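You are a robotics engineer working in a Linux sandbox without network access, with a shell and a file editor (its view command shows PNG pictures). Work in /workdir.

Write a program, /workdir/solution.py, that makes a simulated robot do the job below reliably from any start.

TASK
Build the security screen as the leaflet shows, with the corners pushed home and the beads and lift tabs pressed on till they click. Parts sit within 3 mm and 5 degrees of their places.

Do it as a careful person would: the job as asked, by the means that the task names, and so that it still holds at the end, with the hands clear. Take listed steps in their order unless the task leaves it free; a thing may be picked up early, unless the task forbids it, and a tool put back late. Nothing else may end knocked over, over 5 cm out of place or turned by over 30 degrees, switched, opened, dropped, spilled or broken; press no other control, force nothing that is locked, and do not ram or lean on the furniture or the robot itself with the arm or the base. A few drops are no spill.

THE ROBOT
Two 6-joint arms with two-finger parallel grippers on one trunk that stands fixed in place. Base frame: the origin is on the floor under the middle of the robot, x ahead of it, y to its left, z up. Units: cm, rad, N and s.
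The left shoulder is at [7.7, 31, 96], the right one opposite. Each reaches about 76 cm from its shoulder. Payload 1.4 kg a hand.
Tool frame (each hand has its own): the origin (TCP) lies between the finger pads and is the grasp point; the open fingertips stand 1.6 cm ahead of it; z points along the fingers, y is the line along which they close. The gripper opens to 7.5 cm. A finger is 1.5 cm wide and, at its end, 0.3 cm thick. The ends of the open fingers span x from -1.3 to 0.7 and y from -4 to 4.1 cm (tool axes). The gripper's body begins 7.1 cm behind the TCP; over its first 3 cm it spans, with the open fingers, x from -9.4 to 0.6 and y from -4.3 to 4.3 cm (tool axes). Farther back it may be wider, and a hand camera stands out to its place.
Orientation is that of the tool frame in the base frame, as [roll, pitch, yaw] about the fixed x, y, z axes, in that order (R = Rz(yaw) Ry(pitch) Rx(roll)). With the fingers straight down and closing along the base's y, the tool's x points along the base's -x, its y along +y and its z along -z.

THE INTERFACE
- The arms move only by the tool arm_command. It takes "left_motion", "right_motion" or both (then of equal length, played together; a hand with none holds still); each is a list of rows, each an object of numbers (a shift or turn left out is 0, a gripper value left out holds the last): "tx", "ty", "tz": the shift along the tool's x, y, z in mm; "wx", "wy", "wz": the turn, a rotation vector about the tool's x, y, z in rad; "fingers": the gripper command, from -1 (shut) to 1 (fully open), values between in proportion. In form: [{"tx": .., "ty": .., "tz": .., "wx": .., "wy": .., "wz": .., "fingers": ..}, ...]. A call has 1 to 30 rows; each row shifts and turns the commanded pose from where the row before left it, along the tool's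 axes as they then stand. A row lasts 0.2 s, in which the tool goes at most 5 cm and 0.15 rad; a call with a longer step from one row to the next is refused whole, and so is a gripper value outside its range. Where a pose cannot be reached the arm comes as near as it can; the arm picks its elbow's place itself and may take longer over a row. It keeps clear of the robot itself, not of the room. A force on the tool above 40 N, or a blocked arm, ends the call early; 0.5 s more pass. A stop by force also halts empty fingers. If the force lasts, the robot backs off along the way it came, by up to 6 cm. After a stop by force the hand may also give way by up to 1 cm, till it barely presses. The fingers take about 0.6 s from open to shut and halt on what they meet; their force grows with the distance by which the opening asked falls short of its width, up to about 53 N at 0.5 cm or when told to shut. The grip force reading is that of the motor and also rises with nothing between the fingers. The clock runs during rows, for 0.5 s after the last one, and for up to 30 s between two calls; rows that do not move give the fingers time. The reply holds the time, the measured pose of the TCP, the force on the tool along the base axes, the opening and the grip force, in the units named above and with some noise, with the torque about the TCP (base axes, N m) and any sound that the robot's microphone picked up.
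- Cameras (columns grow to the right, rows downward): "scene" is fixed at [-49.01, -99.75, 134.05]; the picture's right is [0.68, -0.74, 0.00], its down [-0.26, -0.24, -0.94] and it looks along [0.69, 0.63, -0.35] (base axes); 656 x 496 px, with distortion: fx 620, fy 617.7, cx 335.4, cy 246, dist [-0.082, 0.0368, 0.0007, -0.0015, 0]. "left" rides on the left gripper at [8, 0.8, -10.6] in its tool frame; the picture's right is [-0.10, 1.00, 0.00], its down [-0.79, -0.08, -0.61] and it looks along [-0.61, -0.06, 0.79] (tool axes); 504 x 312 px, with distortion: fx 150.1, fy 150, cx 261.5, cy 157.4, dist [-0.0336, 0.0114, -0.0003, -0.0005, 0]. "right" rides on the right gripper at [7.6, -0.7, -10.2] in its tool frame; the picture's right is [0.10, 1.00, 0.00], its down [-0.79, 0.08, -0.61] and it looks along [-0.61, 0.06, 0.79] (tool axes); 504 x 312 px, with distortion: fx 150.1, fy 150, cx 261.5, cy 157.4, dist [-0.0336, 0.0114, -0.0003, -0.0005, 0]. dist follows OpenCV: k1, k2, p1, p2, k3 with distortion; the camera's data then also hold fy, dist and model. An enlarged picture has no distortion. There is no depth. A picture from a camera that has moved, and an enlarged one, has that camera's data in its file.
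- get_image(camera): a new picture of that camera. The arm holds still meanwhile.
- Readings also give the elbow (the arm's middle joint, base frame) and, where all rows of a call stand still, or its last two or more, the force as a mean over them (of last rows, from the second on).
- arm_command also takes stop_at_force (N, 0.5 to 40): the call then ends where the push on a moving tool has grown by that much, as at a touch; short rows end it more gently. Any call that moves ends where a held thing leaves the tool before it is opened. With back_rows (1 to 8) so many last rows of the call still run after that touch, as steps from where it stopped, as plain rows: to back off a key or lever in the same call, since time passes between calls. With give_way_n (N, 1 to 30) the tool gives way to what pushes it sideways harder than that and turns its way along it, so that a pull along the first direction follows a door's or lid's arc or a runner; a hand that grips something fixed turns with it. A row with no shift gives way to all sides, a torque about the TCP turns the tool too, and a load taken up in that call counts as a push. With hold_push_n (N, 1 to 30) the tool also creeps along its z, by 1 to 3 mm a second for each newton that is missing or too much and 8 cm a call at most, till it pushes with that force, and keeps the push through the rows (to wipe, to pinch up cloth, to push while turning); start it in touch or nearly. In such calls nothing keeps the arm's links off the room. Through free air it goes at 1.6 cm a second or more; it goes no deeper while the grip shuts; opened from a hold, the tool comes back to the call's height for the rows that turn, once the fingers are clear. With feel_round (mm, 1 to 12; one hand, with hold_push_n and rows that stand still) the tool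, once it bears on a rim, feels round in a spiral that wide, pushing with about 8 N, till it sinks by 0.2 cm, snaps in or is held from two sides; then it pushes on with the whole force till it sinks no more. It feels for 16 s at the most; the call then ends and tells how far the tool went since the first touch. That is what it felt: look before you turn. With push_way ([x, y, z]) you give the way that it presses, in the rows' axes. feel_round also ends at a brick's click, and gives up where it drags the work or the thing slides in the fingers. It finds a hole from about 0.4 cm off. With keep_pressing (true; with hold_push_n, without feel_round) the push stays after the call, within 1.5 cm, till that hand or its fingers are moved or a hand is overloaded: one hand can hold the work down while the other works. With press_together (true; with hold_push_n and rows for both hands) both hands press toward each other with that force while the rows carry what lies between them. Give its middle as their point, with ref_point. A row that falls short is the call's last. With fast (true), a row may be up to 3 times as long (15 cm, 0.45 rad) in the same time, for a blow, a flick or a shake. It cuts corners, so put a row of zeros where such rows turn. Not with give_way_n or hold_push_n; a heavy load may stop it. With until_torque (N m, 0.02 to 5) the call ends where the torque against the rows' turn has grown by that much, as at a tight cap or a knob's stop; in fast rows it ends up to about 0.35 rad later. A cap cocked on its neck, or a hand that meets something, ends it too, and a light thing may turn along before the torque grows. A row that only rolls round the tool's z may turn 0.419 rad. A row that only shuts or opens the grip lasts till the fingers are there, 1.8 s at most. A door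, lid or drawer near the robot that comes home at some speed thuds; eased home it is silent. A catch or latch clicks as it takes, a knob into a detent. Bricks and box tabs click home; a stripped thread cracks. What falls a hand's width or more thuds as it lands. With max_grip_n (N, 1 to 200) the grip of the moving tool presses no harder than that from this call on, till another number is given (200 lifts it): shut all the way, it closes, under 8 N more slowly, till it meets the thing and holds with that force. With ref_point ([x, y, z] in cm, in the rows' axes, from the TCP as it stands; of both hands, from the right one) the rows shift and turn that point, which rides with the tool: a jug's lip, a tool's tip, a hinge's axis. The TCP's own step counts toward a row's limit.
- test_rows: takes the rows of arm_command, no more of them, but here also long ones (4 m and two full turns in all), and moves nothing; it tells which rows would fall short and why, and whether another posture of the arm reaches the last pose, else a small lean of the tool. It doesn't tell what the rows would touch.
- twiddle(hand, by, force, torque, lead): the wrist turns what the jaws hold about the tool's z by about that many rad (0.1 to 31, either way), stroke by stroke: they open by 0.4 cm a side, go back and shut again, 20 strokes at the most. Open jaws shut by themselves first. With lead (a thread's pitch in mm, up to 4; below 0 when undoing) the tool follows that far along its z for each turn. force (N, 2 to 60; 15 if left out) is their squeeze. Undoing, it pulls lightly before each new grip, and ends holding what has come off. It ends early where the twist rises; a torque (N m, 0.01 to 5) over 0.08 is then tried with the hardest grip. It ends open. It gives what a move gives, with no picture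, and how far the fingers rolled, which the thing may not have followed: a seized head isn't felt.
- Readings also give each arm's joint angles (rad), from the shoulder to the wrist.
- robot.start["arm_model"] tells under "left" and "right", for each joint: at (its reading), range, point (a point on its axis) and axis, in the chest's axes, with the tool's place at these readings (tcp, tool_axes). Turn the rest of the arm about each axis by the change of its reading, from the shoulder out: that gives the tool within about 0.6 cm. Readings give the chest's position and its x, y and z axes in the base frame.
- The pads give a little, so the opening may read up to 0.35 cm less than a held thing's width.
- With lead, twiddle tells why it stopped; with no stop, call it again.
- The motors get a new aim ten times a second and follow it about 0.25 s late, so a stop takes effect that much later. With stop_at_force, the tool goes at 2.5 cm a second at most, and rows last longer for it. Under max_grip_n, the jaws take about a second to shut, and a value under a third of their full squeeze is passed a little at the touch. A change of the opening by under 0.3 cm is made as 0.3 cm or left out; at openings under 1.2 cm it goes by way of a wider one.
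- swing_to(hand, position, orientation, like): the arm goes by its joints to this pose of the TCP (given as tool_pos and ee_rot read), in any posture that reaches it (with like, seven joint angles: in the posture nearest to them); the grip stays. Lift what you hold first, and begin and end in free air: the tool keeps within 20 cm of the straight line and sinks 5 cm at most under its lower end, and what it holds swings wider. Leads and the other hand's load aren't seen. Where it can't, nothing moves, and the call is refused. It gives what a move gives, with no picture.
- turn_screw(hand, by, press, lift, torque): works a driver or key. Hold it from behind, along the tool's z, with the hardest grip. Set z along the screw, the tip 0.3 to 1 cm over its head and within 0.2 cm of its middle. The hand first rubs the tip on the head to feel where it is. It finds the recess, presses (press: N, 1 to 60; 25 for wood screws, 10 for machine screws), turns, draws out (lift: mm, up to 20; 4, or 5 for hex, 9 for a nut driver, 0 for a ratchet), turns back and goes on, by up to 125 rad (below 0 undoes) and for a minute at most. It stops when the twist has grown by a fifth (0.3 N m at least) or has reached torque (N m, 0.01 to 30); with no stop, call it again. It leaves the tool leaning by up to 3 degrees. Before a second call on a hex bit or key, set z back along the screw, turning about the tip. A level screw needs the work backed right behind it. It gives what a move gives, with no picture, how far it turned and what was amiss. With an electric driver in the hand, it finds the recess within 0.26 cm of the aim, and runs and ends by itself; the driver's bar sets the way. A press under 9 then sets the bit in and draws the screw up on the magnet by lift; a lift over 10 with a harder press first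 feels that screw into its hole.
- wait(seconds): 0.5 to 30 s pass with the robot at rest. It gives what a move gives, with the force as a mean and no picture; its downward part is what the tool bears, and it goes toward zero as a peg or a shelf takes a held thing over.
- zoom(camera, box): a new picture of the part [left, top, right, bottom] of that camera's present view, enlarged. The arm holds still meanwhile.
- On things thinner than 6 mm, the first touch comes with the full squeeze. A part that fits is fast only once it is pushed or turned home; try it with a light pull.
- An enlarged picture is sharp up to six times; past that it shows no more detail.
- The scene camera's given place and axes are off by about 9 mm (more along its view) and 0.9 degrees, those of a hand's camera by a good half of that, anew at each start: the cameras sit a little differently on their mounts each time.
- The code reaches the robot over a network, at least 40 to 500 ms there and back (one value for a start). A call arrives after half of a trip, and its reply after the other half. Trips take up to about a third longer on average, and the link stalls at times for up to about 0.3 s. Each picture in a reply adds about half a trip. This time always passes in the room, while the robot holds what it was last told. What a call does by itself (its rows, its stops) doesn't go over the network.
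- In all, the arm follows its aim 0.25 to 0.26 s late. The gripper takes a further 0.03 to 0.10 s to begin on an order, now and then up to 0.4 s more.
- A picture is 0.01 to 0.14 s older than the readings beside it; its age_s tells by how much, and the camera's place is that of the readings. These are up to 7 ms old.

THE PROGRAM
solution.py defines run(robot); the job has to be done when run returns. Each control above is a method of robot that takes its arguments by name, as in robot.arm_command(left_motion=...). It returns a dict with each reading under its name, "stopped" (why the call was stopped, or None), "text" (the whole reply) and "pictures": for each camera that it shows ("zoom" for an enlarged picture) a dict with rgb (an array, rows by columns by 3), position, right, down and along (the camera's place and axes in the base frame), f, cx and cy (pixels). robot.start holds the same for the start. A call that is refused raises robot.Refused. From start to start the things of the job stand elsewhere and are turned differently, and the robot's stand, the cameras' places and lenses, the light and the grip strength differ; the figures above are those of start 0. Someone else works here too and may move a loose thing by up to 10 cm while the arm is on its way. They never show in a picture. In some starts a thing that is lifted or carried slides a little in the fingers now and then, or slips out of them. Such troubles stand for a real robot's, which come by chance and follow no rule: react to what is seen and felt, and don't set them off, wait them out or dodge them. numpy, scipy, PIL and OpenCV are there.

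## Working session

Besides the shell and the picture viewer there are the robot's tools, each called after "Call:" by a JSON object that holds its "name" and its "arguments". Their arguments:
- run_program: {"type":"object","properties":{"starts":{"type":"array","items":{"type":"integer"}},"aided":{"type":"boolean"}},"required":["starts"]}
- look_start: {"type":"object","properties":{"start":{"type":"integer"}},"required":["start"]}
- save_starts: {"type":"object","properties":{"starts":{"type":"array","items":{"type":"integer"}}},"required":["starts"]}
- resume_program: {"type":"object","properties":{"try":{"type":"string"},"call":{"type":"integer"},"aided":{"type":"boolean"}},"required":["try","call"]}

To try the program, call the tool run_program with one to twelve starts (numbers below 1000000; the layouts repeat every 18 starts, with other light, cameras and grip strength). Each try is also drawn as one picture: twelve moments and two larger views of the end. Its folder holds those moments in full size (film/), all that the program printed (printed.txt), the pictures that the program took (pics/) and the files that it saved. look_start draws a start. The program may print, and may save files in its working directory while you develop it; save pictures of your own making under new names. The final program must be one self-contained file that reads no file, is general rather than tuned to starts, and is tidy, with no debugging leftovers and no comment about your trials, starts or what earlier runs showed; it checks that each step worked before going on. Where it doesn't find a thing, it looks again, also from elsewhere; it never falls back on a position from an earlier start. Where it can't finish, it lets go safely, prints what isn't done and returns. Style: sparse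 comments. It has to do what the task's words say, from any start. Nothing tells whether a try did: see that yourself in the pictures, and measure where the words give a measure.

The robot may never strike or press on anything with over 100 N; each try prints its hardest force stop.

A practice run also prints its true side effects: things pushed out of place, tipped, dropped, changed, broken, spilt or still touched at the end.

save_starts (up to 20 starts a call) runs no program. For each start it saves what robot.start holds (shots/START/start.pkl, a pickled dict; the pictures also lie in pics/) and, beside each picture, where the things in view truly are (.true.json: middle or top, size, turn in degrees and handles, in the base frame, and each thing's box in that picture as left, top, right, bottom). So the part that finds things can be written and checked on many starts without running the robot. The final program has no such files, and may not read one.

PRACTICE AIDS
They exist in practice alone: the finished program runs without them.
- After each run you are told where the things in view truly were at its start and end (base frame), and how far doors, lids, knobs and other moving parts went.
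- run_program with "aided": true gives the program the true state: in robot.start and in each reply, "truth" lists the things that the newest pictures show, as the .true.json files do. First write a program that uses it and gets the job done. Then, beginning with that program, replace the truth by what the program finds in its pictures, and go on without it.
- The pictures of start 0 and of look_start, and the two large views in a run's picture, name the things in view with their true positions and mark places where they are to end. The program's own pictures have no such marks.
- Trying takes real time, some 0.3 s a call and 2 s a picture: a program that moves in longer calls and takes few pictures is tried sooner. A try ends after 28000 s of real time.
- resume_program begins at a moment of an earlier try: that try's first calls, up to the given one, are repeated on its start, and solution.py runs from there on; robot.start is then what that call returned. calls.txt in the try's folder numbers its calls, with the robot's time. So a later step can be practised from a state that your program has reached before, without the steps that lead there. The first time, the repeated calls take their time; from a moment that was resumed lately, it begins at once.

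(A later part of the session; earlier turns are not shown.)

```bash
cd /workdir && cat src/d_edges.py src/e_hand.py
```

```text
# ---------------------------------------------------------------- matching shapes to pictures

TABLE, WHITE, GREY, BLACK, BROWN, BLUE, WOOD, MESH, UNKNOWN = range(9)
PAINT = {"studded rail": WHITE, "top rail": WHITE, "short rail": WHITE, "corner": GREY, "short bead": BLACK,
         "black bead": BLACK, "brown bead": BROWN, "tab": BLUE, "fence": WOOD, "stand": WOOD, "mesh": MESH,
         "finger": BLACK}
OPPONENT = np.array([[1 / 3, 1 / 3, 1 / 3], [1, -1, 0], [0, -1, 1]], np.float32)
NOMINAL = np.log(np.array([(70, 100, 75), (190, 190, 170), (85, 88, 85), (28, 28, 28), (110, 60, 30), (30, 65, 130),
                           (170, 125, 60), (45, 52, 48), (70, 100, 75)]) + 8.0) @ OPPONENT.T


class Body:
    """A shape placed relative to its parent: the room (None), a hand or another body."""

    def __init__(self, name, rel, shape=None, parent=None):
        self.name, self.rel, self.parent = name, rel, parent
        self.shape = shape or SHAPES[name]
        self.paint = PAINT.get(name, UNKNOWN)
        self.slot = None

    @property
    def T(self):
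        return self.rel if self.parent is None else self.parent.T @ self.rel

    @property
    def root(self):
        return self.parent.root if isinstance(self.parent, Body) else self

    @property
    def points(self):
        return apply(self.T, self.shape.points)

    @property
    def middle(self):
        return apply(self.T, self.shape.middle)


class Picture:
    def __init__(self, data):
        rgb = cv2.GaussianBlur(data["rgb"].astype(np.float32), (0, 0), 0.6)
        self.rgb = rgb
        self.f, self.centre = data["f"], np.array([data["cx"], data["cy"]])
        self.size = np.array(rgb.shape[1::-1])
        u, _, v = np.linalg.svd(np.c_[data["right"], data["down"], data["along"]])
        self.given = pose(data["position"], u @ v)

    def pixels(self, local):
        return local[..., :2] / np.maximum(local[..., 2:], 0.1) * self.f + self.centre

    def rays(self, pixels):
        xy = (pixels - self.centre) / self.f
        return np.concatenate([xy, np.ones(xy.shape[:-1] + (1,))], -1)

    def shows(self, pixels, margin=0):
        return ((pixels >= margin) & (pixels <= self.size - 1 - margin)).all(-1)

    def sample(self, pixels, image=None):
        grid = pixels.reshape(len(pixels), -1, 2).astype(np.float32)
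        values = cv2.remap(self.rgb if image is None else image, grid, None, cv2.INTER_LINEAR,
                           borderMode=cv2.BORDER_REPLICATE)
        return values.reshape(pixels.shape[:-1] + (-1,))

    def tones(self, rgb):
        return np.log(rgb + 8) @ OPPONENT.T


def trace(camera, rays, bodies, grow=0.0):
    """Depth and index of the first body on each ray (camera axes, unit depth); index -1 for none."""
    depth, first = np.full(len(rays), np.inf), np.full(len(rays), -1)
    for index, body in enumerate(bodies):
        seen = inv(camera) @ body.T
        eye = inv(seen)[:3, 3]
        for solid in body.shape.solids:
            local = apply(seen, solid.points)
            if local[:, 2].max() <= 0:
                continue
            near = slice(None)
            if local[:, 2].min() > 0.1:
                xy = local[:, :2] / local[:, 2:]
                (x0, y0), (x1, y1) = xy.min(0), xy.max(0)
                near = np.flatnonzero((rays[:, 0] > x0) & (rays[:, 0] < x1) & (rays[:, 1] > y0) & (rays[:, 1] < y1))
                if not len(near):
                    continue
            entry = solid.entry(eye, rays[near] @ seen[:3, :3], grow)
            first[near] = np.where(entry < depth[near], index, first[near])
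            depth[near] = np.minimum(entry, depth[near])
    return depth, first


def segments(picture, camera, bodies, length=14):
    """The bodies' edges cut into pieces of about that many pixels: ends (body, camera axes), body and edge."""
    own, local, owner, edge = [], [], [], []
    for index, body in enumerate(bodies):
        seen = inv(camera) @ body.T
        edges = body.shape.edges
        ends = apply(seen, edges)
        span = norm(edges[:, 1] - edges[:, 0]) * picture.f / np.maximum(ends[..., 2].mean(1), 8)
        span = np.minimum(span, norm(np.diff(picture.pixels(ends), axis=1)[:, 0]))
        count = np.ceil(span / length).astype(int)
        which = np.repeat(np.arange(len(edges)), count)
        step = np.arange(len(which)) - (np.cumsum(count) - count)[which]
        share = (step[:, None] + [0.1, 0.9]) / count[which, None]
        own.append(edges[which, :1] + share[..., None] * (edges[which, 1:] - edges[which, :1]))
        local.append(apply(seen, own[-1]))
        owner.append(np.full(len(which), index))
        edge.append(which + 200 * index)
    return [np.concatenate(column) for column in (own, local, owner, edge)]


class Matches:
    """The pieces of edge that a picture should show, and the places across them where it does show one."""

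    def __init__(self, picture, camera, bodies, screens):
        self.picture, self.bodies = picture, bodies
        own, local, owner, edge = segments(picture, camera, bodies)
        pixels = picture.pixels(local)
        length = norm(pixels[:, 1] - pixels[:, 0])
        keep = np.flatnonzero((local[..., 2] > 3).all(1) & picture.shows(pixels, 3).all(1) & (length > 3))
        depth, _ = trace(camera, picture.rays(pixels[keep]).reshape(-1, 3), bodies + screens, -0.01)
        keep = keep[(depth.reshape(-1, 2) > local[keep, :, 2]).all(1)]
        normal = unit((pixels[keep, 1] - pixels[keep, 0])[:, ::-1] * [1, -1])
        beside = pixels[keep].mean(1)[:, None] + normal[:, None] * np.array([[-1.5], [1.5]])
        _, first = trace(camera, picture.rays(beside).reshape(-1, 3), bodies + screens)
        paints = np.array([b.paint for b in bodies + screens] + [TABLE])[first].reshape(-1, 2)
        known = (paints != UNKNOWN).all(1)
        keep, self.normal, self.paints = keep[known], normal[known], paints[known]
        self.point, self.owner, self.ends = own[keep].mean(1), owner[keep], pixels[keep]
        self.outline = self.paints[:, 0] != self.paints[:, 1]
        self.weight = np.minimum(length[keep] / 11, 1) / (1 + np.bincount(edge[keep])[edge[keep]] / 4)
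        self.place = self.trust = np.zeros((len(keep), 1))

    def search(self, reach):
        if not len(self.point):
            return self
        offsets = np.arange(-reach - 3, reach + 4)
        line = self.ends[:, :1] + np.linspace(0, 1, 7)[:, None] * (self.ends[:, 1:] - self.ends[:, :1])
        profile = self.picture.sample(line[:, :, None] + offsets[:, None] * self.normal[:, None, None]).mean(1)
        slope = norm(profile[:, 2:] - profile[:, :-2]) / 2
        before, peak, after = slope[:, 1:-3], slope[:, 2:-2], slope[:, 3:-1]
        shift = np.clip((before - after) / np.minimum(2 * (before + after - 2 * peak), -1e-6), -0.5, 0.5)
        tones = self.picture.tones(profile)
        change = (tones[:, 5:-1] - tones[:, 1:-5]) * [1, 2, 2]
        strength = norm(change) ** 2
        trust = ((peak >= before) & (peak > after)) * strength / (strength + 0.04)
        expected = (NOMINAL[self.paints[:, 1]] - NOMINAL[self.paints[:, 0]]) * [1, 2, 2]
        agree = np.clip(0.3 + (unit(change) * unit(expected)[:, None]).sum(-1), 0.01, 1)
        trust *= np.where(self.outline[:, None], agree, 0.3)
        best = np.argsort(-trust, axis=1)[:, :5]
        self.trust = np.take_along_axis(trust, best, 1)
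        middle = (self.ends.mean(1) * self.normal).sum(1)
        self.place = np.take_along_axis(offsets[3:-3] + shift, best, 1) + middle[:, None]
        return self

    def project(self, camera):
        """Updates the points' places in the base frame, the pixels gained per cm there, and the pixels off."""
        poses = np.array([b.T for b in self.bodies])[self.owner]
        self.world = np.einsum("nij,nj->ni", poses[:, :3, :3], self.point) + poses[:, :3, 3]
        local = apply(inv(camera), self.world)
        self.off = self.place - (self.picture.pixels(local) * self.normal).sum(1)[:, None]
        gain = np.c_[self.normal, -(self.normal * local[:, :2]).sum(1) / local[:, 2]] * self.picture.f / local[:, 2:]
        self.gain = gain @ camera[:3, :3].T
        self.floor = np.hypot(0.9, 0.025 * norm(gain))
        return self

    def twist_gain(self, T):
        return np.c_[self.gain, np.cross(self.world - T[:3, 3], self.gain)]

    def residuals(self, blur):
        """Pixels off, and the support (0 to 1) that the picture gives to each piece within that blur."""
        chance = self.trust * np.exp(-0.5 * (self.off / blur[:, None]) ** 2)
        chance *= (self.outline | (blur < 2.5 * self.floor))[:, None]
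        total = chance.sum(1)
        return (chance * self.off).sum(1) / (total + 1e-9), total / (total + 0.1)


# ---------------------------------------------------------------- one arm

TOP = 74.0
OPEN = 7.5
ROW_KEYS = ("tx", "ty", "tz", "wx", "wy", "wz")

# What separates an arm's readings from its true pose, and how large each part may be.
OFFSET, SAG, STRETCH, BASE, TOOL, MOUNT, SLACK = (slice(a, b) for a, b in (
    (0, 6), (6, 10), (10, 16), (16, 19), (19, 22), (22, 28), (28, 34)))
ARM_SPREAD = np.r_[0.012, [0.05] * 5, 0.002, 0.003, 0.007, 0.007, [0.004] * 6, 0.3, 0.3, 0.6, [0.1] * 3,
                   0.4, 0.4, 1.2, [0.006] * 3, [0.07] * 3, [0.003] * 3]
MID_POSTURE = np.array([0, 0.8, 1.3, 1.0, 0, 0])
STIFFNESS = np.array([8000, 8000, 8000, 1000, 1000, 1000])  # N cm per rad
FLEX = 0.07  # the links' unread bending, as a share of the joints' give


class Failed(Exception):
    pass


class Hand:
    def __init__(self, robot, side):
        self.robot, self.side = robot, side
        self.chain = Chain(robot.start["arm_model"][side], np.array(robot.start["chest position"]))
        self.out = np.sign(self.chain.base[1])
        self.error = np.zeros(len(ARM_SPREAD))
        self.mount = np.eye(4)
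        self.covers = [Body("cover", np.eye(4), FINGER_COVERS[s], self) for s in (-1, 1)]
        self.palm = Body("palm", np.eye(4), PALM, self)
        self.boom = Body("boom", np.eye(4), CAMERA_BOOM, self)
        self.held = self.slot = None
        self.clicks, self.bend, self.out_of_step = 0, np.zeros(6), False
        self.take_reading(robot.start)
        self.mount = inv(self.read) @ Picture(robot.start["pictures"][side]).given
        self.update()
        self.command, self.looked_from = self.read, self.q

    def take_reading(self, reply):
        turn = Rotation.from_euler("xyz", reply[self.side + "_ee_rot"]).as_matrix()
        self.read = pose(reply[self.side + "_tool_pos"], turn)
        self.q = self.chain.from_reading(reply[self.side + "_joint angles"])
        self.width = reply[self.side + "_width"]
        for sign, cover in zip((-1, 1), self.covers):
            cover.rel = pose((0, sign * self.width / 2, 0))
        self.update()

    def joint_errors(self, q):
        points, axes, T = self.chain.frames(q)
        centres = np.vstack([(points[1:4] + points[2:5]) / 2, points[4] + 6 * T[:3, 2]])
        weights = np.array([0.144, 0.096, 0.046, 0.108])
        load = np.array([np.cross(UP, weights[min(j - 1, 3):] @ (centres[min(j - 1, 3):] - points[j])) @ axes[j]
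                         for j in range(1, 5)])
        return self.error[OFFSET] + np.r_[0, self.error[SAG] * load, 0] + self.error[STRETCH] * (q - MID_POSTURE)

    def update(self):
        """Works out the true poses of tool and camera from the readings."""
        self.true_q = self.q + self.joint_errors(self.q) - self.bend
        T = nudged(self.chain.forward(self.true_q), between(self.chain.forward(self.q), self.read))
        self.T = nudged(shifted(T, self.error[BASE]) @ pose(self.error[TOOL]), self.error[SLACK])
        self.camera = self.T @ self.mount @ nudged(np.eye(4), self.error[MOUNT])

    def sensitivity(self):
        """How tool and camera shift and turn with each of the arm's errors."""
        kept, T, camera = self.error, self.T, self.camera
        columns = []
        for step in np.eye(len(kept)) * 1e-4:
            self.error = kept + step
            self.update()
            columns.append(np.r_[between(T, self.T), between(camera, self.camera)] / 1e-4)
        self.error = kept
        self.update()
        return np.split(np.array(columns).T, 2)

    def reading_for(self, T):
        T = shifted(nudged(T, -self.error[SLACK]) @ pose(-self.error[TOOL]), -self.error[BASE])
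        q = self.chain.inverse(T)[0]
        return self.chain.forward(q - self.joint_errors(q - self.error[OFFSET]))

    def joints(self, T):
        """True joint angles for true poses, and the angle left to the nearest limit."""
        T = np.array(T)
        T[..., :3, 3] -= self.error[BASE]
        q, room = self.chain.inverse(T)
        motor = q - self.error[OFFSET]
        return q, np.minimum(room + 0.03, np.minimum(motor - self.chain.low, self.chain.high - motor).min(-1))

    def rows(self, commands, width=None):
        rows = []
        for command in commands:
            step, self.command = inv(self.command) @ command, command
            rows.append(dict(zip(ROW_KEYS, map(float, np.r_[10 * step[:3, 3], rotvec(step)]))))
            if width is not None:
                rows[-1]["fingers"] = float(np.clip(2 * width / OPEN - 1, -1, 1))
        return rows

    def send(self, commands, width=None, **options):
        for start in range(0, len(commands), 30):
            motion = {self.side + "_motion": self.rows(commands[start:start + 30], width)}
            reply = self.robot.arm_command(**motion, **options)
            self.take_reading(reply)
            self.clicks += "click" in reply["text"]
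            if reply["stopped"] or self.side + " hand out of reach" in reply["text"]:
                self.command, self.bend, self.out_of_step = self.read, np.zeros(6), True
                self.update()
                raise Failed("the %s arm was stopped" % self.side)

    def catch_up(self):
        """After a stop the commanded pose is only known once the tool hangs free."""
        if self.out_of_step:
            self.command, self.out_of_step = self.read, False

    def ramp(self, command, pace=1.5, count=1):
        step = between(self.command, command)
        count = max(count, int(max(norm(step[:3]) / pace, norm(step[3:]) / 0.1)) + 1)
        return [nudged(self.command, step * k / count) for k in range(1, count + 1)]

    def line(self, T, pace=1.5, width=None):
        self.bend = np.zeros(6)
        self.send(self.ramp(self.reading_for(T), pace), width)

    def settle(self, T, within=0.05, tries=5):
        """Leads the command past T until the joints' friction has let the tool get there."""
        for _ in range(tries):
            miss = between(self.T, T)
            if norm(miss[:3]) < within and norm(miss[3:]) < max(within / 8, 0.006) or norm(self.push) > 5:
                break
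            self.send(self.ramp(nudged(self.command, 0.85 * miss)))
        return norm(between(self.T, T)[:3])

    def compliance(self, q):
        """How far each joint gives to a force at the fingertips."""
        points, axes, T = self.chain.frames(q)
        return np.cross(axes, apply(T, (0, 0, 1.1)) - points) / STIFFNESS[:, None]

    @property
    def push(self):
        """The force with which the fingertips press, told by how far the joints trail their command."""
        lag = self.chain.inverse(self.command)[0] - self.q
        return np.linalg.lstsq(self.compliance(self.true_q), lag, rcond=None)[0]

    def strength(self, T, way):
        """The force that can be asked along that way at T before a joint's command meets its limit."""
        q = self.chain.inverse(self.reading_for(T))[0]
        give = self.compliance(q) @ way
        return np.min(np.where(give > 0, self.chain.high - 0.04 - q, q - self.chain.low - 0.04) / (abs(give) + 1e-9))

    def press(self, T, force):
        """Winds the joints up so that the tool, resting at T, presses with that force and stays upright."""
        q = self.chain.inverse(self.reading_for(T))[0]
        force = unit(force) * np.clip(self.strength(T, unit(force)), 0, norm(force))
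        give = self.compliance(self.true_q) @ force
        start = self.chain.inverse(self.command)[0]
        count = int(norm((q + give - start) * [40, 40, 30, 20, 20, 10]) / 1.0) + 1
        self.bend = FLEX * give
        self.send([self.chain.forward(angles) for angles in np.linspace(start, q + give, count + 1)[1:]])

    def set_width(self, width, force=200):
        self.send([self.command], width, max_grip_n=force)
        for _ in range(4):
            before = self.width
            if abs(before - width) < 0.15:
                break
            self.send([self.command])
            if abs(before - self.width) < 0.05:
                break
```

```bash
cd /workdir && cat src/f_world.py src/g_plan.py
```

```text
# ---------------------------------------------------------------- what is known about the bench

def resting(body, T):
    """The pose in which a body let go at T comes to lie on the table."""
    axis = np.argmax(abs(T[2, :3]))
    up = T[:3, axis] * np.sign(T[2, axis])
    R = rot(unit(np.cross(up, UP)) * np.arccos(min(up[2], 1))) @ T[:3, :3]
    position = apply(T, body.shape.middle) - R @ body.shape.middle
    return pose((*position[:2], TOP - (body.shape.points @ R[2]).min()), R)


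class World:
    """One Gaussian estimate of both arms' errors and of every body's pose, corrected by each picture."""

    def __init__(self, robot):
        self.robot = robot
        self.hands = self.left, self.right = Hand(robot, "left"), Hand(robot, "right")
        size = len(ARM_SPREAD)
        self.left.slot, self.right.slot = slice(0, size), slice(size, 2 * size)
        self.cov = np.diag(np.tile(ARM_SPREAD, 2) ** 2)
        self.bodies = []
        self.pictures = []

    def other(self, hand):
        return self.right if hand is self.left else self.left

    def named(self, *names):
        return [b for b in self.bodies if b.name in names]

    def group(self, body):
        return [b for b in self.bodies if b.root is body.root]

    def add(self, body):
        body.slot = slice(len(self.cov), len(self.cov) + 6)
        self.cov = np.pad(self.cov, (0, 6))
        self.bodies.append(body)
        return body

    def doubt(self, body, shift, turn, lying=True):
        """Forgets how well a body's pose is known. A lying body can only slide and spin."""
        spread = np.diag([shift, shift, 0, 0, 0, turn] if lying else np.r_[np.ones(3) * shift, np.ones(3) * turn])
        lever = np.eye(6)
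        lever[:3, 3:] = np.cross(np.eye(3), body.T[:3, 3] - self.centre(body)).T
        spread = np.kron(np.eye(2), body.T[:3, :3].T) @ lever @ spread
        self.cov[body.slot], self.cov[:, body.slot] = 0, 0
        self.cov[body.slot, body.slot] = spread @ spread.T

    def hold(self, hand, body):
        body.rel, body.parent, hand.held = inv(hand.T) @ body.T, hand, body
        self.doubt(body, 0.12, 0.02)

    def let_go(self, hand, T=None):
        """The held body comes to lie on the table, or at T."""
        body, hand.held = hand.held, None
        body.rel, body.parent = resting(body, body.T) if T is None else T, None
        self.doubt(body, 0.2, 0.03)

    def join(self, body, base, rel):
        body.rel, body.parent = rel, base
        self.doubt(body, 0, 0)

    def centre(self, body):
        return np.mean([b.middle for b in self.group(body)], axis=0)

    def screens(self, hand):
        other = self.other(hand)
        return hand.covers + other.covers + [hand.palm, other.palm, other.boom]

    def shoot(self, hand, points=None, most=3.6):
        """A picture from the hand's camera, enlarged to show those points."""
        lens = self.robot.start["pictures"][hand.side]
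        size = np.array(lens["rgb"].shape[1::-1], float)
        low, high = np.zeros(2), size
        if points is not None:
            local = apply(inv(hand.camera), points)
            xy = local[:, :2] / np.maximum(local[:, 2:], 1)
            square = np.minimum((xy ** 2).sum(1, keepdims=True), 3)
            bent = xy * (1 + lens["dist"][0] * square + lens["dist"][1] * square ** 2)
            pixels = np.clip(bent * lens["f"] + [lens["cx"], lens["cy"]], 0, size)
            span = size * np.clip(((np.ptp(pixels, axis=0) + 24) / size).max(), 1 / most, 1)
            low = np.clip((pixels.min(0) + pixels.max(0) - span) / 2, 0, size - span)
            high = low + span
        return self.zoom(hand, np.r_[low, high])

    def zoom(self, hand, corners):
        reply = self.robot.zoom(camera=hand.side, box=[int(round(v)) for v in corners])
        return Picture(reply["pictures"]["zoom"])

    def look(self, hand, *subjects, wide=True):
        self.pictures = [self.shoot(hand, points) for points in [None] * wide + list(subjects)]
        self.fit(hand, self.pictures)

    def age(self):
        """The arms' unexplained slack fades as they move."""
        for hand in self.hands:
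            keep = np.exp(-norm(hand.q - hand.looked_from) / 0.5)
            index = np.arange(len(self.cov))[hand.slot][SLACK]
            self.cov[index] *= keep
            self.cov[:, index] *= keep
            self.cov[index, index] += (1.02 - keep ** 2) * ARM_SPREAD[SLACK] ** 2
            hand.error[SLACK] *= keep
            hand.looked_from = hand.q
            hand.update()

    def jacobian(self, hand, matches, sensitivity):
        J = np.zeros((len(matches.point), len(self.cov)))
        J[:, hand.slot] = -matches.twist_gain(hand.camera) @ sensitivity[hand][1]
        for index in np.unique(matches.owner):
            root, rows = matches.bodies[index].root, matches.owner == index
            if root.slot:
                J[rows, root.slot] = matches.twist_gain(root.T)[rows] @ np.kron(np.eye(2), root.T[:3, :3])
            if root.parent:
                J[rows, root.parent.slot] += matches.twist_gain(root.parent.T)[rows] @ sensitivity[root.parent][0]
        return J

    def fit(self, hand, pictures, bodies=None, screens=None):
        self.age()
        bodies = self.bodies if bodies is None else bodies
        screens = self.screens(hand) if screens is None else screens
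        roots = [b for b in self.bodies if b.root is b]
        errors, places = [h.error for h in self.hands], [b.rel for b in roots]
        sensitivity = {h: h.sensitivity() for h in self.hands if h is hand or h.held}
        step, identity = np.zeros(len(self.cov)), np.eye(len(self.cov))
        for stage in ((1.3, 1.0, 0.8, 0.6), (0.45, 0.33, 0.25, 0.18), (0.12, 0.06, 0, 0)):
            found = []
            for picture in pictures:
                matches = Matches(picture, hand.camera, bodies, screens).project(hand.camera)
                J = self.jacobian(hand, matches, sensitivity)
                spread = np.clip(np.sqrt(np.abs((J @ self.cov * J).sum(1))), 2, 25)
                found.append((matches.search(int(min(2.2 * stage[0] * spread.max(initial=0), 45)) + 4), J, spread))
            for share in stage:
                H, g = np.zeros_like(self.cov), np.zeros(len(self.cov))
                for matches, J, spread in found:
                    blur = np.maximum(matches.project(hand.camera).floor, share * spread)
                    off, support = matches.residuals(blur)
                    weight = support * matches.weight / blur ** 2 * (2 if share else 1)
                    H += J.T @ (J * weight[:, None])
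                    g += J.T @ (weight * off)
                step = self.cov @ np.linalg.solve(identity + H @ self.cov, g + H @ step)
                for h, error in zip(self.hands, errors):
                    h.error = error + step[h.slot]
                    h.update()
                for body, place in zip(roots, places):
                    body.rel = place @ nudged(np.eye(4), step[body.slot])
        cov = np.linalg.solve(identity + self.cov @ H, self.cov)
        self.cov = (cov + cov.T) / 2

    def agreement(self, hand, pictures, bodies):
        """How far (0 to 1) the pictures bear out the bodies' outline, in the worst direction, and how much they show."""
        screens = [b for b in self.bodies if b not in bodies] + self.screens(hand)
        seen, borne, amount = np.zeros((3, 3)), np.zeros((3, 3)), 0.0
        centre = pose(np.mean([b.middle for b in bodies], axis=0))
        size = max(norm(b.points - centre[:3, 3]).max() for b in bodies)
        for picture in pictures:
            matches = Matches(picture, hand.camera, bodies, screens).search(5).project(hand.camera)
            support = matches.residuals(matches.floor)[1]
            J = matches.twist_gain(centre)[:, [0, 1, 5]] / norm(matches.gain)[:, None] * [1, 1, 2 / size]
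            weight = matches.weight * matches.outline
            seen += J.T @ (J * weight[:, None])
            borne += J.T @ (J * (weight * support)[:, None])
            amount += weight.sum()
        mean = np.trace(borne) / (np.trace(seen) + 1e-6)
        worst = np.linalg.eigvals(np.linalg.solve(seen + 0.5 * np.eye(3), borne + 0.5 * mean * np.eye(3))).real.min()
        return worst, amount

    def calibrate_camera(self, hand):
        """Finds the camera's place on the hand from the outline of the fingers."""
        for width, most in ((3.0, 1.0), (3.0, 2.0), (5.0, 3.6), (OPEN, 3.6)):
            if abs(hand.width - width) > 0.3:
                hand.set_width(width)
            fingers = [Body("finger", cover.rel, FINGERS[s], hand) for s, cover in zip((-1, 1), hand.covers)]
            cuff = Body("cuff", np.eye(4), Shape(box((-10, 1), (-8, 8), (-9, -3.2), False)), hand)
            self.pictures = [self.shoot(hand, apply(hand.T, [(0, 0, 0)]), most)]
            self.fit(hand, self.pictures, fingers, [cuff])


# ---------------------------------------------------------------- moving without touching

# Balls (x, y, z, radius) in tool axes that cover the hand, and dots on one finger.
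HAND_BALLS = np.array([(x, y, -8.2, 1.9) for x in (-8.4, -5.7, -3, -0.3) for y in (-3.1, 0, 3.1)]
                      + [(-4.4, 0, z, 3.6) for z in (-11.5, -14.5, -17.5)] + [(-8.6, 0, -10.5, 2.2)]
                      + [(x, 0, -12, 1.6) for x in (0.5, 3, 5.5)] + [(8.7, 0, -11.6, 2.9)])
FINGER_DOTS = np.array([(x, y, z, radius) for z, outer, back, count, radius in (
    (1.6, 0.27, -0.57, 3, 0), (1.0, 0.38, -1.1, 3, 0), (0.3, 0.5, -1.7, 4, 0), (-1.1, 0.75, -2.9, 4, 0.1),
    (-3, 1.5, -4.5, 4, 0.3), (-4.7, 2.2, -6.2, 4, 0.4), (-6.2, 2.2, -9.5, 5, 0.5))
    for x in np.linspace(back, 0.57, count) for y in (0, outer)])
ROBOT = Body("robot", np.eye(4), Shape(box((-9, 16.8), (-47, 47), (78.5, 85.5), False),
                                       box((-9, 3), (-5, 5), (85, 190), False)))


def facing(heading, tilt=0.0, lean=0.0):
    """Fingers down with the camera on the side opposite to heading; tilt swings the tips towards heading."""
    return rot(heading * UP) @ rot((lean, 0, 0)) @ rot((0, PI - tilt, 0))


def carry(T, dots):
    world = np.einsum("nij,kj->nki", T[:, :3, :3], dots[:, :3]) + T[:, None, :3, 3]
    return np.concatenate([world, np.tile(dots[:, 3:], (len(T), 1, 1))], -1)


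def finger_dots(width):
    return np.vstack([(FINGER_DOTS + [0, width / 2, 0, 0]) * [1, side, 1, 1] for side in (-1, 1)])


def arm_balls(hand, q, T):
    chain = hand.chain
    out = np.c_[np.cos(q[:, 0]), np.sin(q[:, 0]), np.zeros(len(q))]

    def towards(angle):
        return np.sin(angle)[:, None] * out + np.cos(angle)[:, None] * UP

    shoulder = chain.base + chain.shoulder * out
    elbow = shoulder + chain.upper * towards(q[:, 1])
    wrist = elbow + chain.fore * towards(q[:, 1] + q[:, 2] + chain.crook)
    pitch = q[:, 1:4].sum(1)
    motor = wrist + chain.neck * towards(pitch) + 6.3 * towards(pitch - PI / 2)
    centres = [*np.linspace(shoulder, elbow, 5), *np.linspace(elbow, wrist, 6)[1:], motor]
    links = np.concatenate([np.stack(centres, 1), np.full((len(q), len(centres), 1), 4.8)], -1)
    return np.concatenate([links, carry(T, HAND_BALLS)], 1)


def gap_to(balls, bodies, horizon=4.0):
    """For each set of balls, the least distance to the bodies (up to horizon)."""
    flat_balls = balls.reshape(-1, 4)
    gaps = np.full(len(flat_balls), horizon)
    low, high = (flat_balls[:, :3] + sign * (flat_balls[:, 3:] + horizon) for sign in (-1, 1))
    for body in bodies:
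        points = body.points
        near = np.flatnonzero(low[:, 2] < points[:, 2].max())
        near = near[((low[near] < points.max(0)) & (high[near] > points.min(0))).all(1)]
        if len(near):
            gap = body.shape.gap(apply(inv(body.T), flat_balls[near, :3])) - flat_balls[near, 3]
            standing = body.name in ("mesh", "leaflet") and np.ptp(points[:, 2]) > 8
            gaps[near] = np.minimum(gaps[near], gap - 0.8 * standing)
    return gaps.reshape(balls.shape[:2]).min(1)


class Planner:
    def __init__(self, world):
        self.world = world
        self.random = np.random.default_rng(0)

    def load_dots(self, body, rel):
        """Dots, in tool axes, on a body and all that is fixed to it when it is held at rel."""
        back = rel @ inv(body.T)
        dots = np.vstack([apply(back @ b.T, b.shape.dots) for b in self.world.group(body)])
        return np.c_[dots, np.zeros(len(dots))]

    def clearance(self, hand, T, width, ignore=(), load=None, partner=True):
        """For each pose, the least distance of arm, fingers and load to anything else; negative out of reach."""
        T = np.array(T).reshape(-1, 4, 4)
        q, room = hand.joints(T)
        result, fine = np.full(len(T), -9.0), room > 0.02
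        if not fine.any():
            return result
        q, T = q[fine], T[fine]
        dots = finger_dots(width) if load is None else np.vstack([finger_dots(width), load])
        arm = arm_balls(hand, q, T)
        balls = np.concatenate([arm[:, 3:], carry(T, dots)], 1)
        bodies = [b for b in self.world.bodies if b not in ignore and b.root.parent is not hand]
        height = balls[..., 2] - np.where(balls[..., 3] > 0, balls[..., 3], -0.4) - TOP
        gaps = np.minimum(gap_to(balls, bodies + [ROBOT]), height.min(1))
        theirs = arm[:, :4]
        gaps = np.minimum(gaps, (norm(arm[:, 11:, None, :3] - theirs[:, None, :, :3]) - 8).min((1, 2)))
        if partner:
            other = self.world.other(hand)
            tips = np.array([(x, s * other.width / 2, z, r) for s in (-1, 1) for x, z, r in ((0, 0, 1.8), (-2, -4, 3.5))])
            theirs = np.vstack([arm_balls(other, other.true_q[None], other.T[None])[0], carry(other.T[None], tips)[0]])
            mine = np.concatenate([arm[:, 3:], carry(T, dots[::5])], 1)
            square = (mine[..., :3] ** 2).sum(-1)[..., None] + (theirs[:, :3] ** 2).sum(-1) - 2 * mine[..., :3] @ theirs[:, :3].T
            gaps = np.minimum(gaps, (np.sqrt(np.abs(square)) - mine[..., 3:] - theirs[:, 3]).min((1, 2)) - 1)
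        result[fine] = gaps
        return result

    def coordinates(self, hand, T):
        """A pose as base yaw, wrist radius, fingertip height, hand pitch, swing and roll."""
        q = hand.chain.inverse(T)[0]
        radius = norm((apply(T, hand.chain.wrist) - hand.chain.base)[:2])
        return np.array([q[0], radius, T[2, 3], q[1:4].sum(), q[4], q[5]])

    def sweep(self, hand, knots):
        pieces = []
        for a, b in zip(knots, knots[1:]):
            count = int(norm((b - a) * [50, 1, 1, 25, 20, 14]) / 1.2) + 1
            pieces.append(np.linspace(a, b, count + 1)[1:])
        u = np.vstack(pieces)
        T = np.tile(np.eye(4), (len(u), 1, 1))
        T[:, :3, :3] = (Rotation.from_euler("ZYX", u[:, [0, 3, 4]]) * Rotation.from_euler("Z", u[:, 5:])).as_matrix()
        wrist = hand.chain.base[:2] + u[:, 1:2] * np.c_[np.cos(u[:, 0]), np.sin(u[:, 0])]
        T[:, :2, 3] = wrist - (T[:, :3, :3] @ hand.chain.wrist)[:, :2]
        T[:, 2, 3] = u[:, 2]
        return T

    def route(self, hand, goal, width, partner=True):
        load = self.load_dots(hand.held, hand.held.rel) if hand.held else None
        ends = self.clearance(hand, [hand.T, goal], width, load=load, partner=partner)
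        if ends[1] < 0:
            return None
        a, b = self.coordinates(hand, hand.T), self.coordinates(hand, goal)
        for attempt in range(160):
            spread = np.array([0.3, 9, 9, 0.4, 0.3, 0.5]) * min(1.5, attempt / 25)
            vias = [a + (b - a) * share + spread * self.random.normal(size=6) * [1, 1, 0, 1, 1, 1]
                    + [0, 0, spread[2] * self.random.uniform(0.5, 2.5), -spread[3] / 2, 0, 0]
                    for share in ((0.5,), (0.1, 0.9))[attempt % 2]]
            path = self.sweep(hand, [a, *vias, b])
            index = np.arange(len(path))
            wanted = np.minimum(1.5, np.minimum(ends[0] + 0.15 * index, ends[1] + 0.15 * index[::-1]) - 0.25)
            wanted[2:] = np.maximum(wanted[2:], -1 + 0.15 * index[2:]).clip(max=np.maximum(wanted[2:], 0))
            if hand.joints(path[2:])[1].min(initial=1) > 0.02 and all(
                    (self.clearance(hand, path[k::3], width, load=load, partner=partner) >= wanted[k::3]).all()
                    for k in range(min(3, len(path)))):
                return path
        return None

    def travel(self, hand, goal, width=None, alone=False):
        """Moves through free air; the other arm makes way if it has to."""
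        self.world.age()
        hand.catch_up()
        widest = max(hand.width, width or 0)
        path = self.route(hand, goal, widest)
        other = self.world.other(hand)
        if path is None and not other.held and not alone:
            self.park(other)
            path = self.route(hand, goal, widest)
        if path is None:
            raise Failed("no free way for the %s arm" % hand.side)
        commands = [hand.command]
        for T in [*path[2:-2:3], goal]:
            target, last = hand.reading_for(T), commands[-1]
            step = between(last, target)
            count = int(max(norm(step[:3]) / 4.8, norm(step[3:]) / 0.145)) + 1
            commands += [nudged(last, step * k / count) for k in range(1, count + 1)]
        hand.send(commands[1:], width)

    def rest(self, hand):
        heading = 0.6 * hand.out
        return pose(hand.chain.base + rot(heading * UP) @ (24, 0, 5), facing(heading, 0.25))

    def park(self, hand):
        if norm(hand.T[:3, 3] - self.rest(hand)[:3, 3]) > 3:
            self.travel(hand, self.rest(hand), alone=True)
```

```bash
cd /workdir && cat src/h_grips.py src/i_handle.py
```

```text
# ---------------------------------------------------------------- grips

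X_AXIS, Y_AXIS = np.eye(3)[:2]
RAILS = ("studded rail", "top rail", "short rail")
BEADS = ("short bead", "black bead", "brown bead")
FIXTURES = ("fence", "stand", "leaflet")
TILTS = np.array([-25, -15, -7, 0, 7, 14, 21, 28, 35, 41]) * DEG
HOVER = 3.5
CLEAR = 0.2


class Grip:
    """A tool pose, relative to a body, at which the jaws close on it."""

    def __init__(self, rel, width, cost):
        self.rel, self.width, self.cost = rel, width, cost
        self.opening = width + 1.4


def tips_at(point, rotation, height):
    """The tool pose that has the fingertips round that point, their lowest corner at that height."""
    ends = np.array([(x, y, TIP) for x in (-0.57, 0.57) for y in (-0.27, 0.27)]) @ rotation.T
    position = point - rotation @ (0, 0, TIP - 0.4)
    position[2] = TOP + height - ends[:, 2].min()
    return pose(position, rotation)


def grips_at(body, middle, axis, width, height, cost=0.0, tilts=TILTS):
    """Grips that close along an axis of a lying body, relative to the root of its group."""
    across, back = body.T[:3, :3] @ axis, inv(body.root.T)
    headings = np.arctan2(across[1], across[0]) + np.array([-PI / 2, PI / 2])
    return [Grip(back @ tips_at(apply(body.T, middle), facing(heading, tilt), height), width, cost + 2 * tilt ** 2)
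            for heading in headings for tilt in tilts]


def corner_grips(corner, axis):
    """Between the end of the tang along that axis and the face behind it."""
    return grips_at(corner, 1.7 * axis, axis, 5.4, 0.2)


def rail_grips(rail, place, cost=0.0):
    return [grip for height, extra in ((LEDGE + 0.17, 0), (0.65, 1.5))
            for grip in grips_at(rail, (place, 0, 0), Y_AXIS, TUBE, height, cost + extra)]


def all_grips(group):
    centre = np.mean([b.middle for b in group], axis=0)
    grips = []
    for body in group:
        if body.name in RAILS + BEADS:
            half = body.shape.points[:, 0].max() - 1.3
            for place in half * np.array([0, -0.3, 0.3, -0.65, 0.65, -1, 1]):
                cost = 0.04 * norm((apply(body.T, (place, 0, 0)) - centre)[:2]) ** 2
                grips += (rail_grips(body, place, cost) if body.name in RAILS
                          else grips_at(body, (place, 0, 0), Y_AXIS, 1.1, 0.25, cost))
        elif body.name == "corner" and len(group) == 1:
            grips += corner_grips(body, X_AXIS) + corner_grips(body, Y_AXIS)
            grips += grips_at(body, (3.3, 0, 0), Y_AXIS, 1.56, 0.2, 3) + grips_at(body, (0, 3.3, 0), X_AXIS, 1.56, 0.2, 3)
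        elif body.name == "tab" and len(group) == 1:
            grips += grips_at(body, (0, 0, 0.6), X_AXIS, 2.8, 0.25)
    return grips


# ---------------------------------------------------------------- taking things up and laying them down

def around(point, radius=4.0):
    return np.asarray(point) + radius * np.array([(1, 0, 0), (-1, 0, 0), (0, 1, 0), (0, -1, 0)])


def raised(T, height=HOVER):
    T = np.array(T)
    T[..., 2, 3] += height
    return T


class Handler(Planner):
    def __init__(self, world):
        super().__init__(world)
        self.reserved = []

    @property
    def bench(self):
        """Axes at the fence's middle: x away from the robot, y along the fence."""
        fence = self.world.named("fence")[0].T
        return fence @ flat(0, 0, PI / 2 * np.sign(fence[0, 1]))

    def footprint(self, body, T=None):
        return self.load_dots(body, body.T if T is None else T)[:, :2]

    def in_the_way(self, dots, margin, ignore=()):
        """The groups that lie within that margin of those places on the table."""
        tree = cKDTree(dots[:, :2])
        return [b for b in self.world.bodies if b.parent is None and b not in ignore
                and tree.query(self.footprint(b))[0].min() < margin]

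    def fitting(self, body, grips):
        """The grips in which only the pads touch the body's group."""
        group, keep = self.world.group(body), []
        for grip in grips:
            dots = np.vstack([HAND_BALLS, finger_dots(grip.width + 0.3)])
            if gap_to(carry((body.T @ grip.rel)[None], dots), group, 0.5)[0] > 0.1:
                keep.append(grip)
        return keep

    def usable(self, hand, grips, T, ignore):
        """The grips that the hand can have, and rise from, with their body at T."""
        keep = []
        for opening in {grip.opening for grip in grips}:
            alike = [grip for grip in grips if grip.opening == opening]
            poses = T @ np.array([grip.rel for grip in alike])
            gaps = [self.clearance(hand, raised(poses, z), opening, ignore, partner=False) for z in (0, HOVER)]
            keep += [grip for grip, low, high in zip(alike, *gaps) if low > CLEAR and high > 0.6]
        return keep

    def effort(self, hand, grips, poses):
        """For each pose of the body and each grip, its cost, which grows towards the joints' limits."""
        room = hand.joints(np.reshape(poses, (-1, 1, 4, 4)) @ np.array([grip.rel for grip in grips]))[1]
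        return np.where(room > 0.04, 0.12 / np.maximum(room, 0.04), np.inf) + [grip.cost / 2 for grip in grips]

    def best_way(self, body, hand, grips, goals, ignore=()):
        """The cost, grip and goal with which the hand best brings the body to one of the goals."""
        group = self.world.group(body)
        grips = self.usable(hand, grips, body.T, group)
        ways = [(np.inf, None, None)]
        for goal in goals:
            for grip in self.usable(hand, grips, goal, group + list(ignore)):
                ways.append((self.effort(hand, [grip], [body.T, goal]).sum(), grip, goal))
        return min(ways, key=lambda way: way[0])

    def free_places(self, body, upright=None, keep_off=None, count=1500):
        """Poses in which the body would lie clear of all else, and what each costs."""
        base = body.T if upright is None else upright
        dots = self.footprint(body, base)
        centre = dots.mean(0)
        spots = apply(self.bench, self.random.uniform((-9, -50, 0), (28, 58, 0), (count, 3)))
        turns = self.random.uniform(-PI, PI, count) * self.random.choice([0.2, 1], count)
        moves = np.array([flat(x, y, turn) @ pose((*-centre, 0)) for (x, y, _), turn in zip(spots, turns)])
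        dots = dots[np.unique(np.floor(dots / 1.2), axis=0, return_index=True)[1]]
        placed = carry(moves, np.c_[dots, np.full(len(dots), TOP)])
        local = apply(inv(self.bench), placed)
        fine = (local[..., 0].min(1) > -10) & (abs(local[..., 1]).max(1) < 59) & (placed[..., 0].min(1) > 23)
        cost = 0.02 * norm(spots[:, :2] - centre)
        for other in self.world.bodies:
            if other.parent is None and other is not body:
                gap = cKDTree(self.footprint(other)).query(placed[..., :2], distance_upper_bound=12)[0].min(1)
                fine &= gap > (7 if other.name in ("mesh", "leaflet") else 2.6)
                cost += 3 / (gap + 0.1) ** 2
                if len(self.world.group(other)) > 3:
                    fine &= norm(spots - self.world.centre(other)) > 14
        if keep_off is not None:
            fine &= cKDTree(keep_off[:, :2]).query(placed[..., :2])[0].min(1) > 3.8
        for low, high, price in self.reserved:
            cost += price * ((local[..., :2] > low) & (local[..., :2] < high)).all(-1).any(1)
        return (moves @ base)[fine], cost[fine]

    def relay(self, body, wanted, keep_off=None):
        """Lays the body somewhere free, if possible where one of the wanted (hand, grips) can take it."""
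        poses, cost = self.free_places(body, keep_off=keep_off)
        group, grips = self.world.group(body), self.fitting(body, all_grips(self.world.group(body)))
        onward = np.min([self.effort(hand, some, poses).min(1) for hand, some in wanted], axis=0)
        central = 12 + 0.3 * norm(apply(inv(self.bench), poses[:, :3, 3])[:, :2])
        choices = []
        for hand in self.world.hands:
            now = self.usable(hand, grips, body.T, group)
            if now:
                total = cost + np.minimum(onward, central)
                total += (self.effort(hand, now, poses) + self.effort(hand, now, body.T)).min(1)
                choices += [(total[i], i, hand, now) for i in np.argsort(total)[:25] if total[i] < np.inf]
        fallback = None
        for _, i, hand, now in sorted(choices, key=lambda choice: choice[0]):
            grip = self.best_way(body, hand, now, [poses[i]])[1]
            if grip and (onward[i] > central[i] or any(self.usable(h, some, poses[i], group) for h, some in wanted)):
                fallback = hand, grip, poses[i]
                break
            fallback = fallback or grip and (hand, grip, poses[i])
        if not fallback:
            return self.uncover(body, grips)
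        hand, grip, goal = fallback
        self.pick(hand, body, grip)
        self.put(hand, goal)

    def uncover(self, body, grips):
        raise Failed("the %s can't be gripped where it lies" % body.name)

    def take(self, body, goals, grips=None, hands=None, ignore=()):
        """Gets the body into a hand that can bring it to one of the goals, by way of the table if need be."""
        group = self.world.group(body)
        grips = self.fitting(body, grips or all_grips(group))
        hands = hands or self.world.hands
        for _ in range(4):
            (_, grip, goal), hand = min(((self.best_way(body, h, grips, goals, ignore), h) for h in hands),
                                        key=lambda way: way[0][0])
            if grip:
                self.pick(hand, body, grip)
                return hand, goal
            wanted = [(h, self.usable(h, grips, goal, group + list(ignore))) for h in hands for goal in goals]
            wanted = [(h, some) for h, some in wanted if some]
            if not wanted:
                break
            self.relay(body, wanted, self.footprint(body, goals[0]))
        raise Failed("no grip brings the %s to its place" % body.name)

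    def clear(self, dots, ignore=()):
        """Moves loose parts off those places."""
        for _ in range(10):
            loose = [b for b in self.in_the_way(dots, 2.6, ignore) if b.name not in FIXTURES + ("mesh",)]
            if not loose:
                return
            body = min(loose, key=lambda b: b.middle[0])
            self.relay(body, [(self.world.left, self.fitting(body, all_grips(self.world.group(body))))], dots)
        raise Failed("the work place can't be cleared")

    def inspect(self, hand, bodies, *subjects, wide=True):
        """Looks, and makes sure that those bodies' groups are where they are taken to be."""
        self.world.look(hand, *subjects, wide=wide)
        for body in bodies:
            score, amount = self.world.agreement(hand, self.world.pictures, self.world.group(body))
            if score < 0.4 and amount > 2:
                raise Failed("the %s is not where it was" % body.name)

    def pick(self, hand, body, grip, lift=HOVER):
        self.travel(hand, raised(body.T @ grip.rel), grip.opening)
        self.world.doubt(body, 0.25, 0.025)
        self.inspect(hand, [body], around(apply(body.T @ grip.rel, (0, 0, 1)), 5))
        T = body.T @ grip.rel
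        if norm(between(hand.T, T)[:2]) > 0.35:
            hand.line(raised(T, 2.2))
        hand.line(raised(T, 0.15), 1.0)
        if hand.settle(T, 0.1, 4) > 0.35:
            raise Failed("the fingers met something at the %s" % body.name)
        self.close_on(hand, body, grip.width)
        self.world.look(hand, around(apply(hand.T, (0, 0, 1)), 6), wide=False)
        hand.line(raised(hand.T, lift), 1.0)

    def close_on(self, hand, body, width):
        hand.set_width(0)
        if not -0.4 < hand.width - width < 0.2:
            hand.set_width(width + 1.4)
            raise Failed("the fingers missed the %s" % body.name)
        self.world.hold(hand, body)
        hand.grip_width = hand.width

    def bring(self, hand, goal, height=HOVER, others=()):
        """Carries the held body to above that pose, and sees how it sits in the fingers there."""
        body = hand.held
        self.travel(hand, raised(goal @ inv(body.rel), height))
        if abs(hand.width - hand.grip_width) > 0.3:
            raise Failed("the %s slipped from the fingers" % body.name)
        self.world.doubt(body, 0.08, 0.01, lying=False)
        self.inspect(hand, [body, *others], np.vstack([around(apply(hand.T, (0, 0, 1)) - z * UP, 6) for z in (0, height)]))

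    def lower(self, hand, goal, within=0.12):
        T = goal @ inv(hand.held.rel)
        hand.line(raised(T, 0.1), 0.8)
        if hand.settle(T, within, 4) > 0.35:
            raise Failed("the %s met something on its way down" % hand.held.name)

    def release(self, hand, T=None, spare=1.0):
        body = hand.held
        hand.set_width(hand.width + spare)
        self.world.let_go(hand, T)
        hand.line(raised(hand.T), 1.2)
        self.inspect(hand, [body], around(hand.T[:3, 3] - (HOVER + 1) * UP, 6))

    def put(self, hand, goal, slide=(0, 0, 0)):
        """Lays the held body down and slides it the last of the way."""
        start = shifted(goal, -np.array(slide))
        self.bring(hand, start)
        self.lower(hand, start)
        if any(slide):
            hand.line(goal @ inv(hand.held.rel), 0.3)
            hand.settle(goal @ inv(hand.held.rel), 0.08, 2)
        self.release(hand)
```

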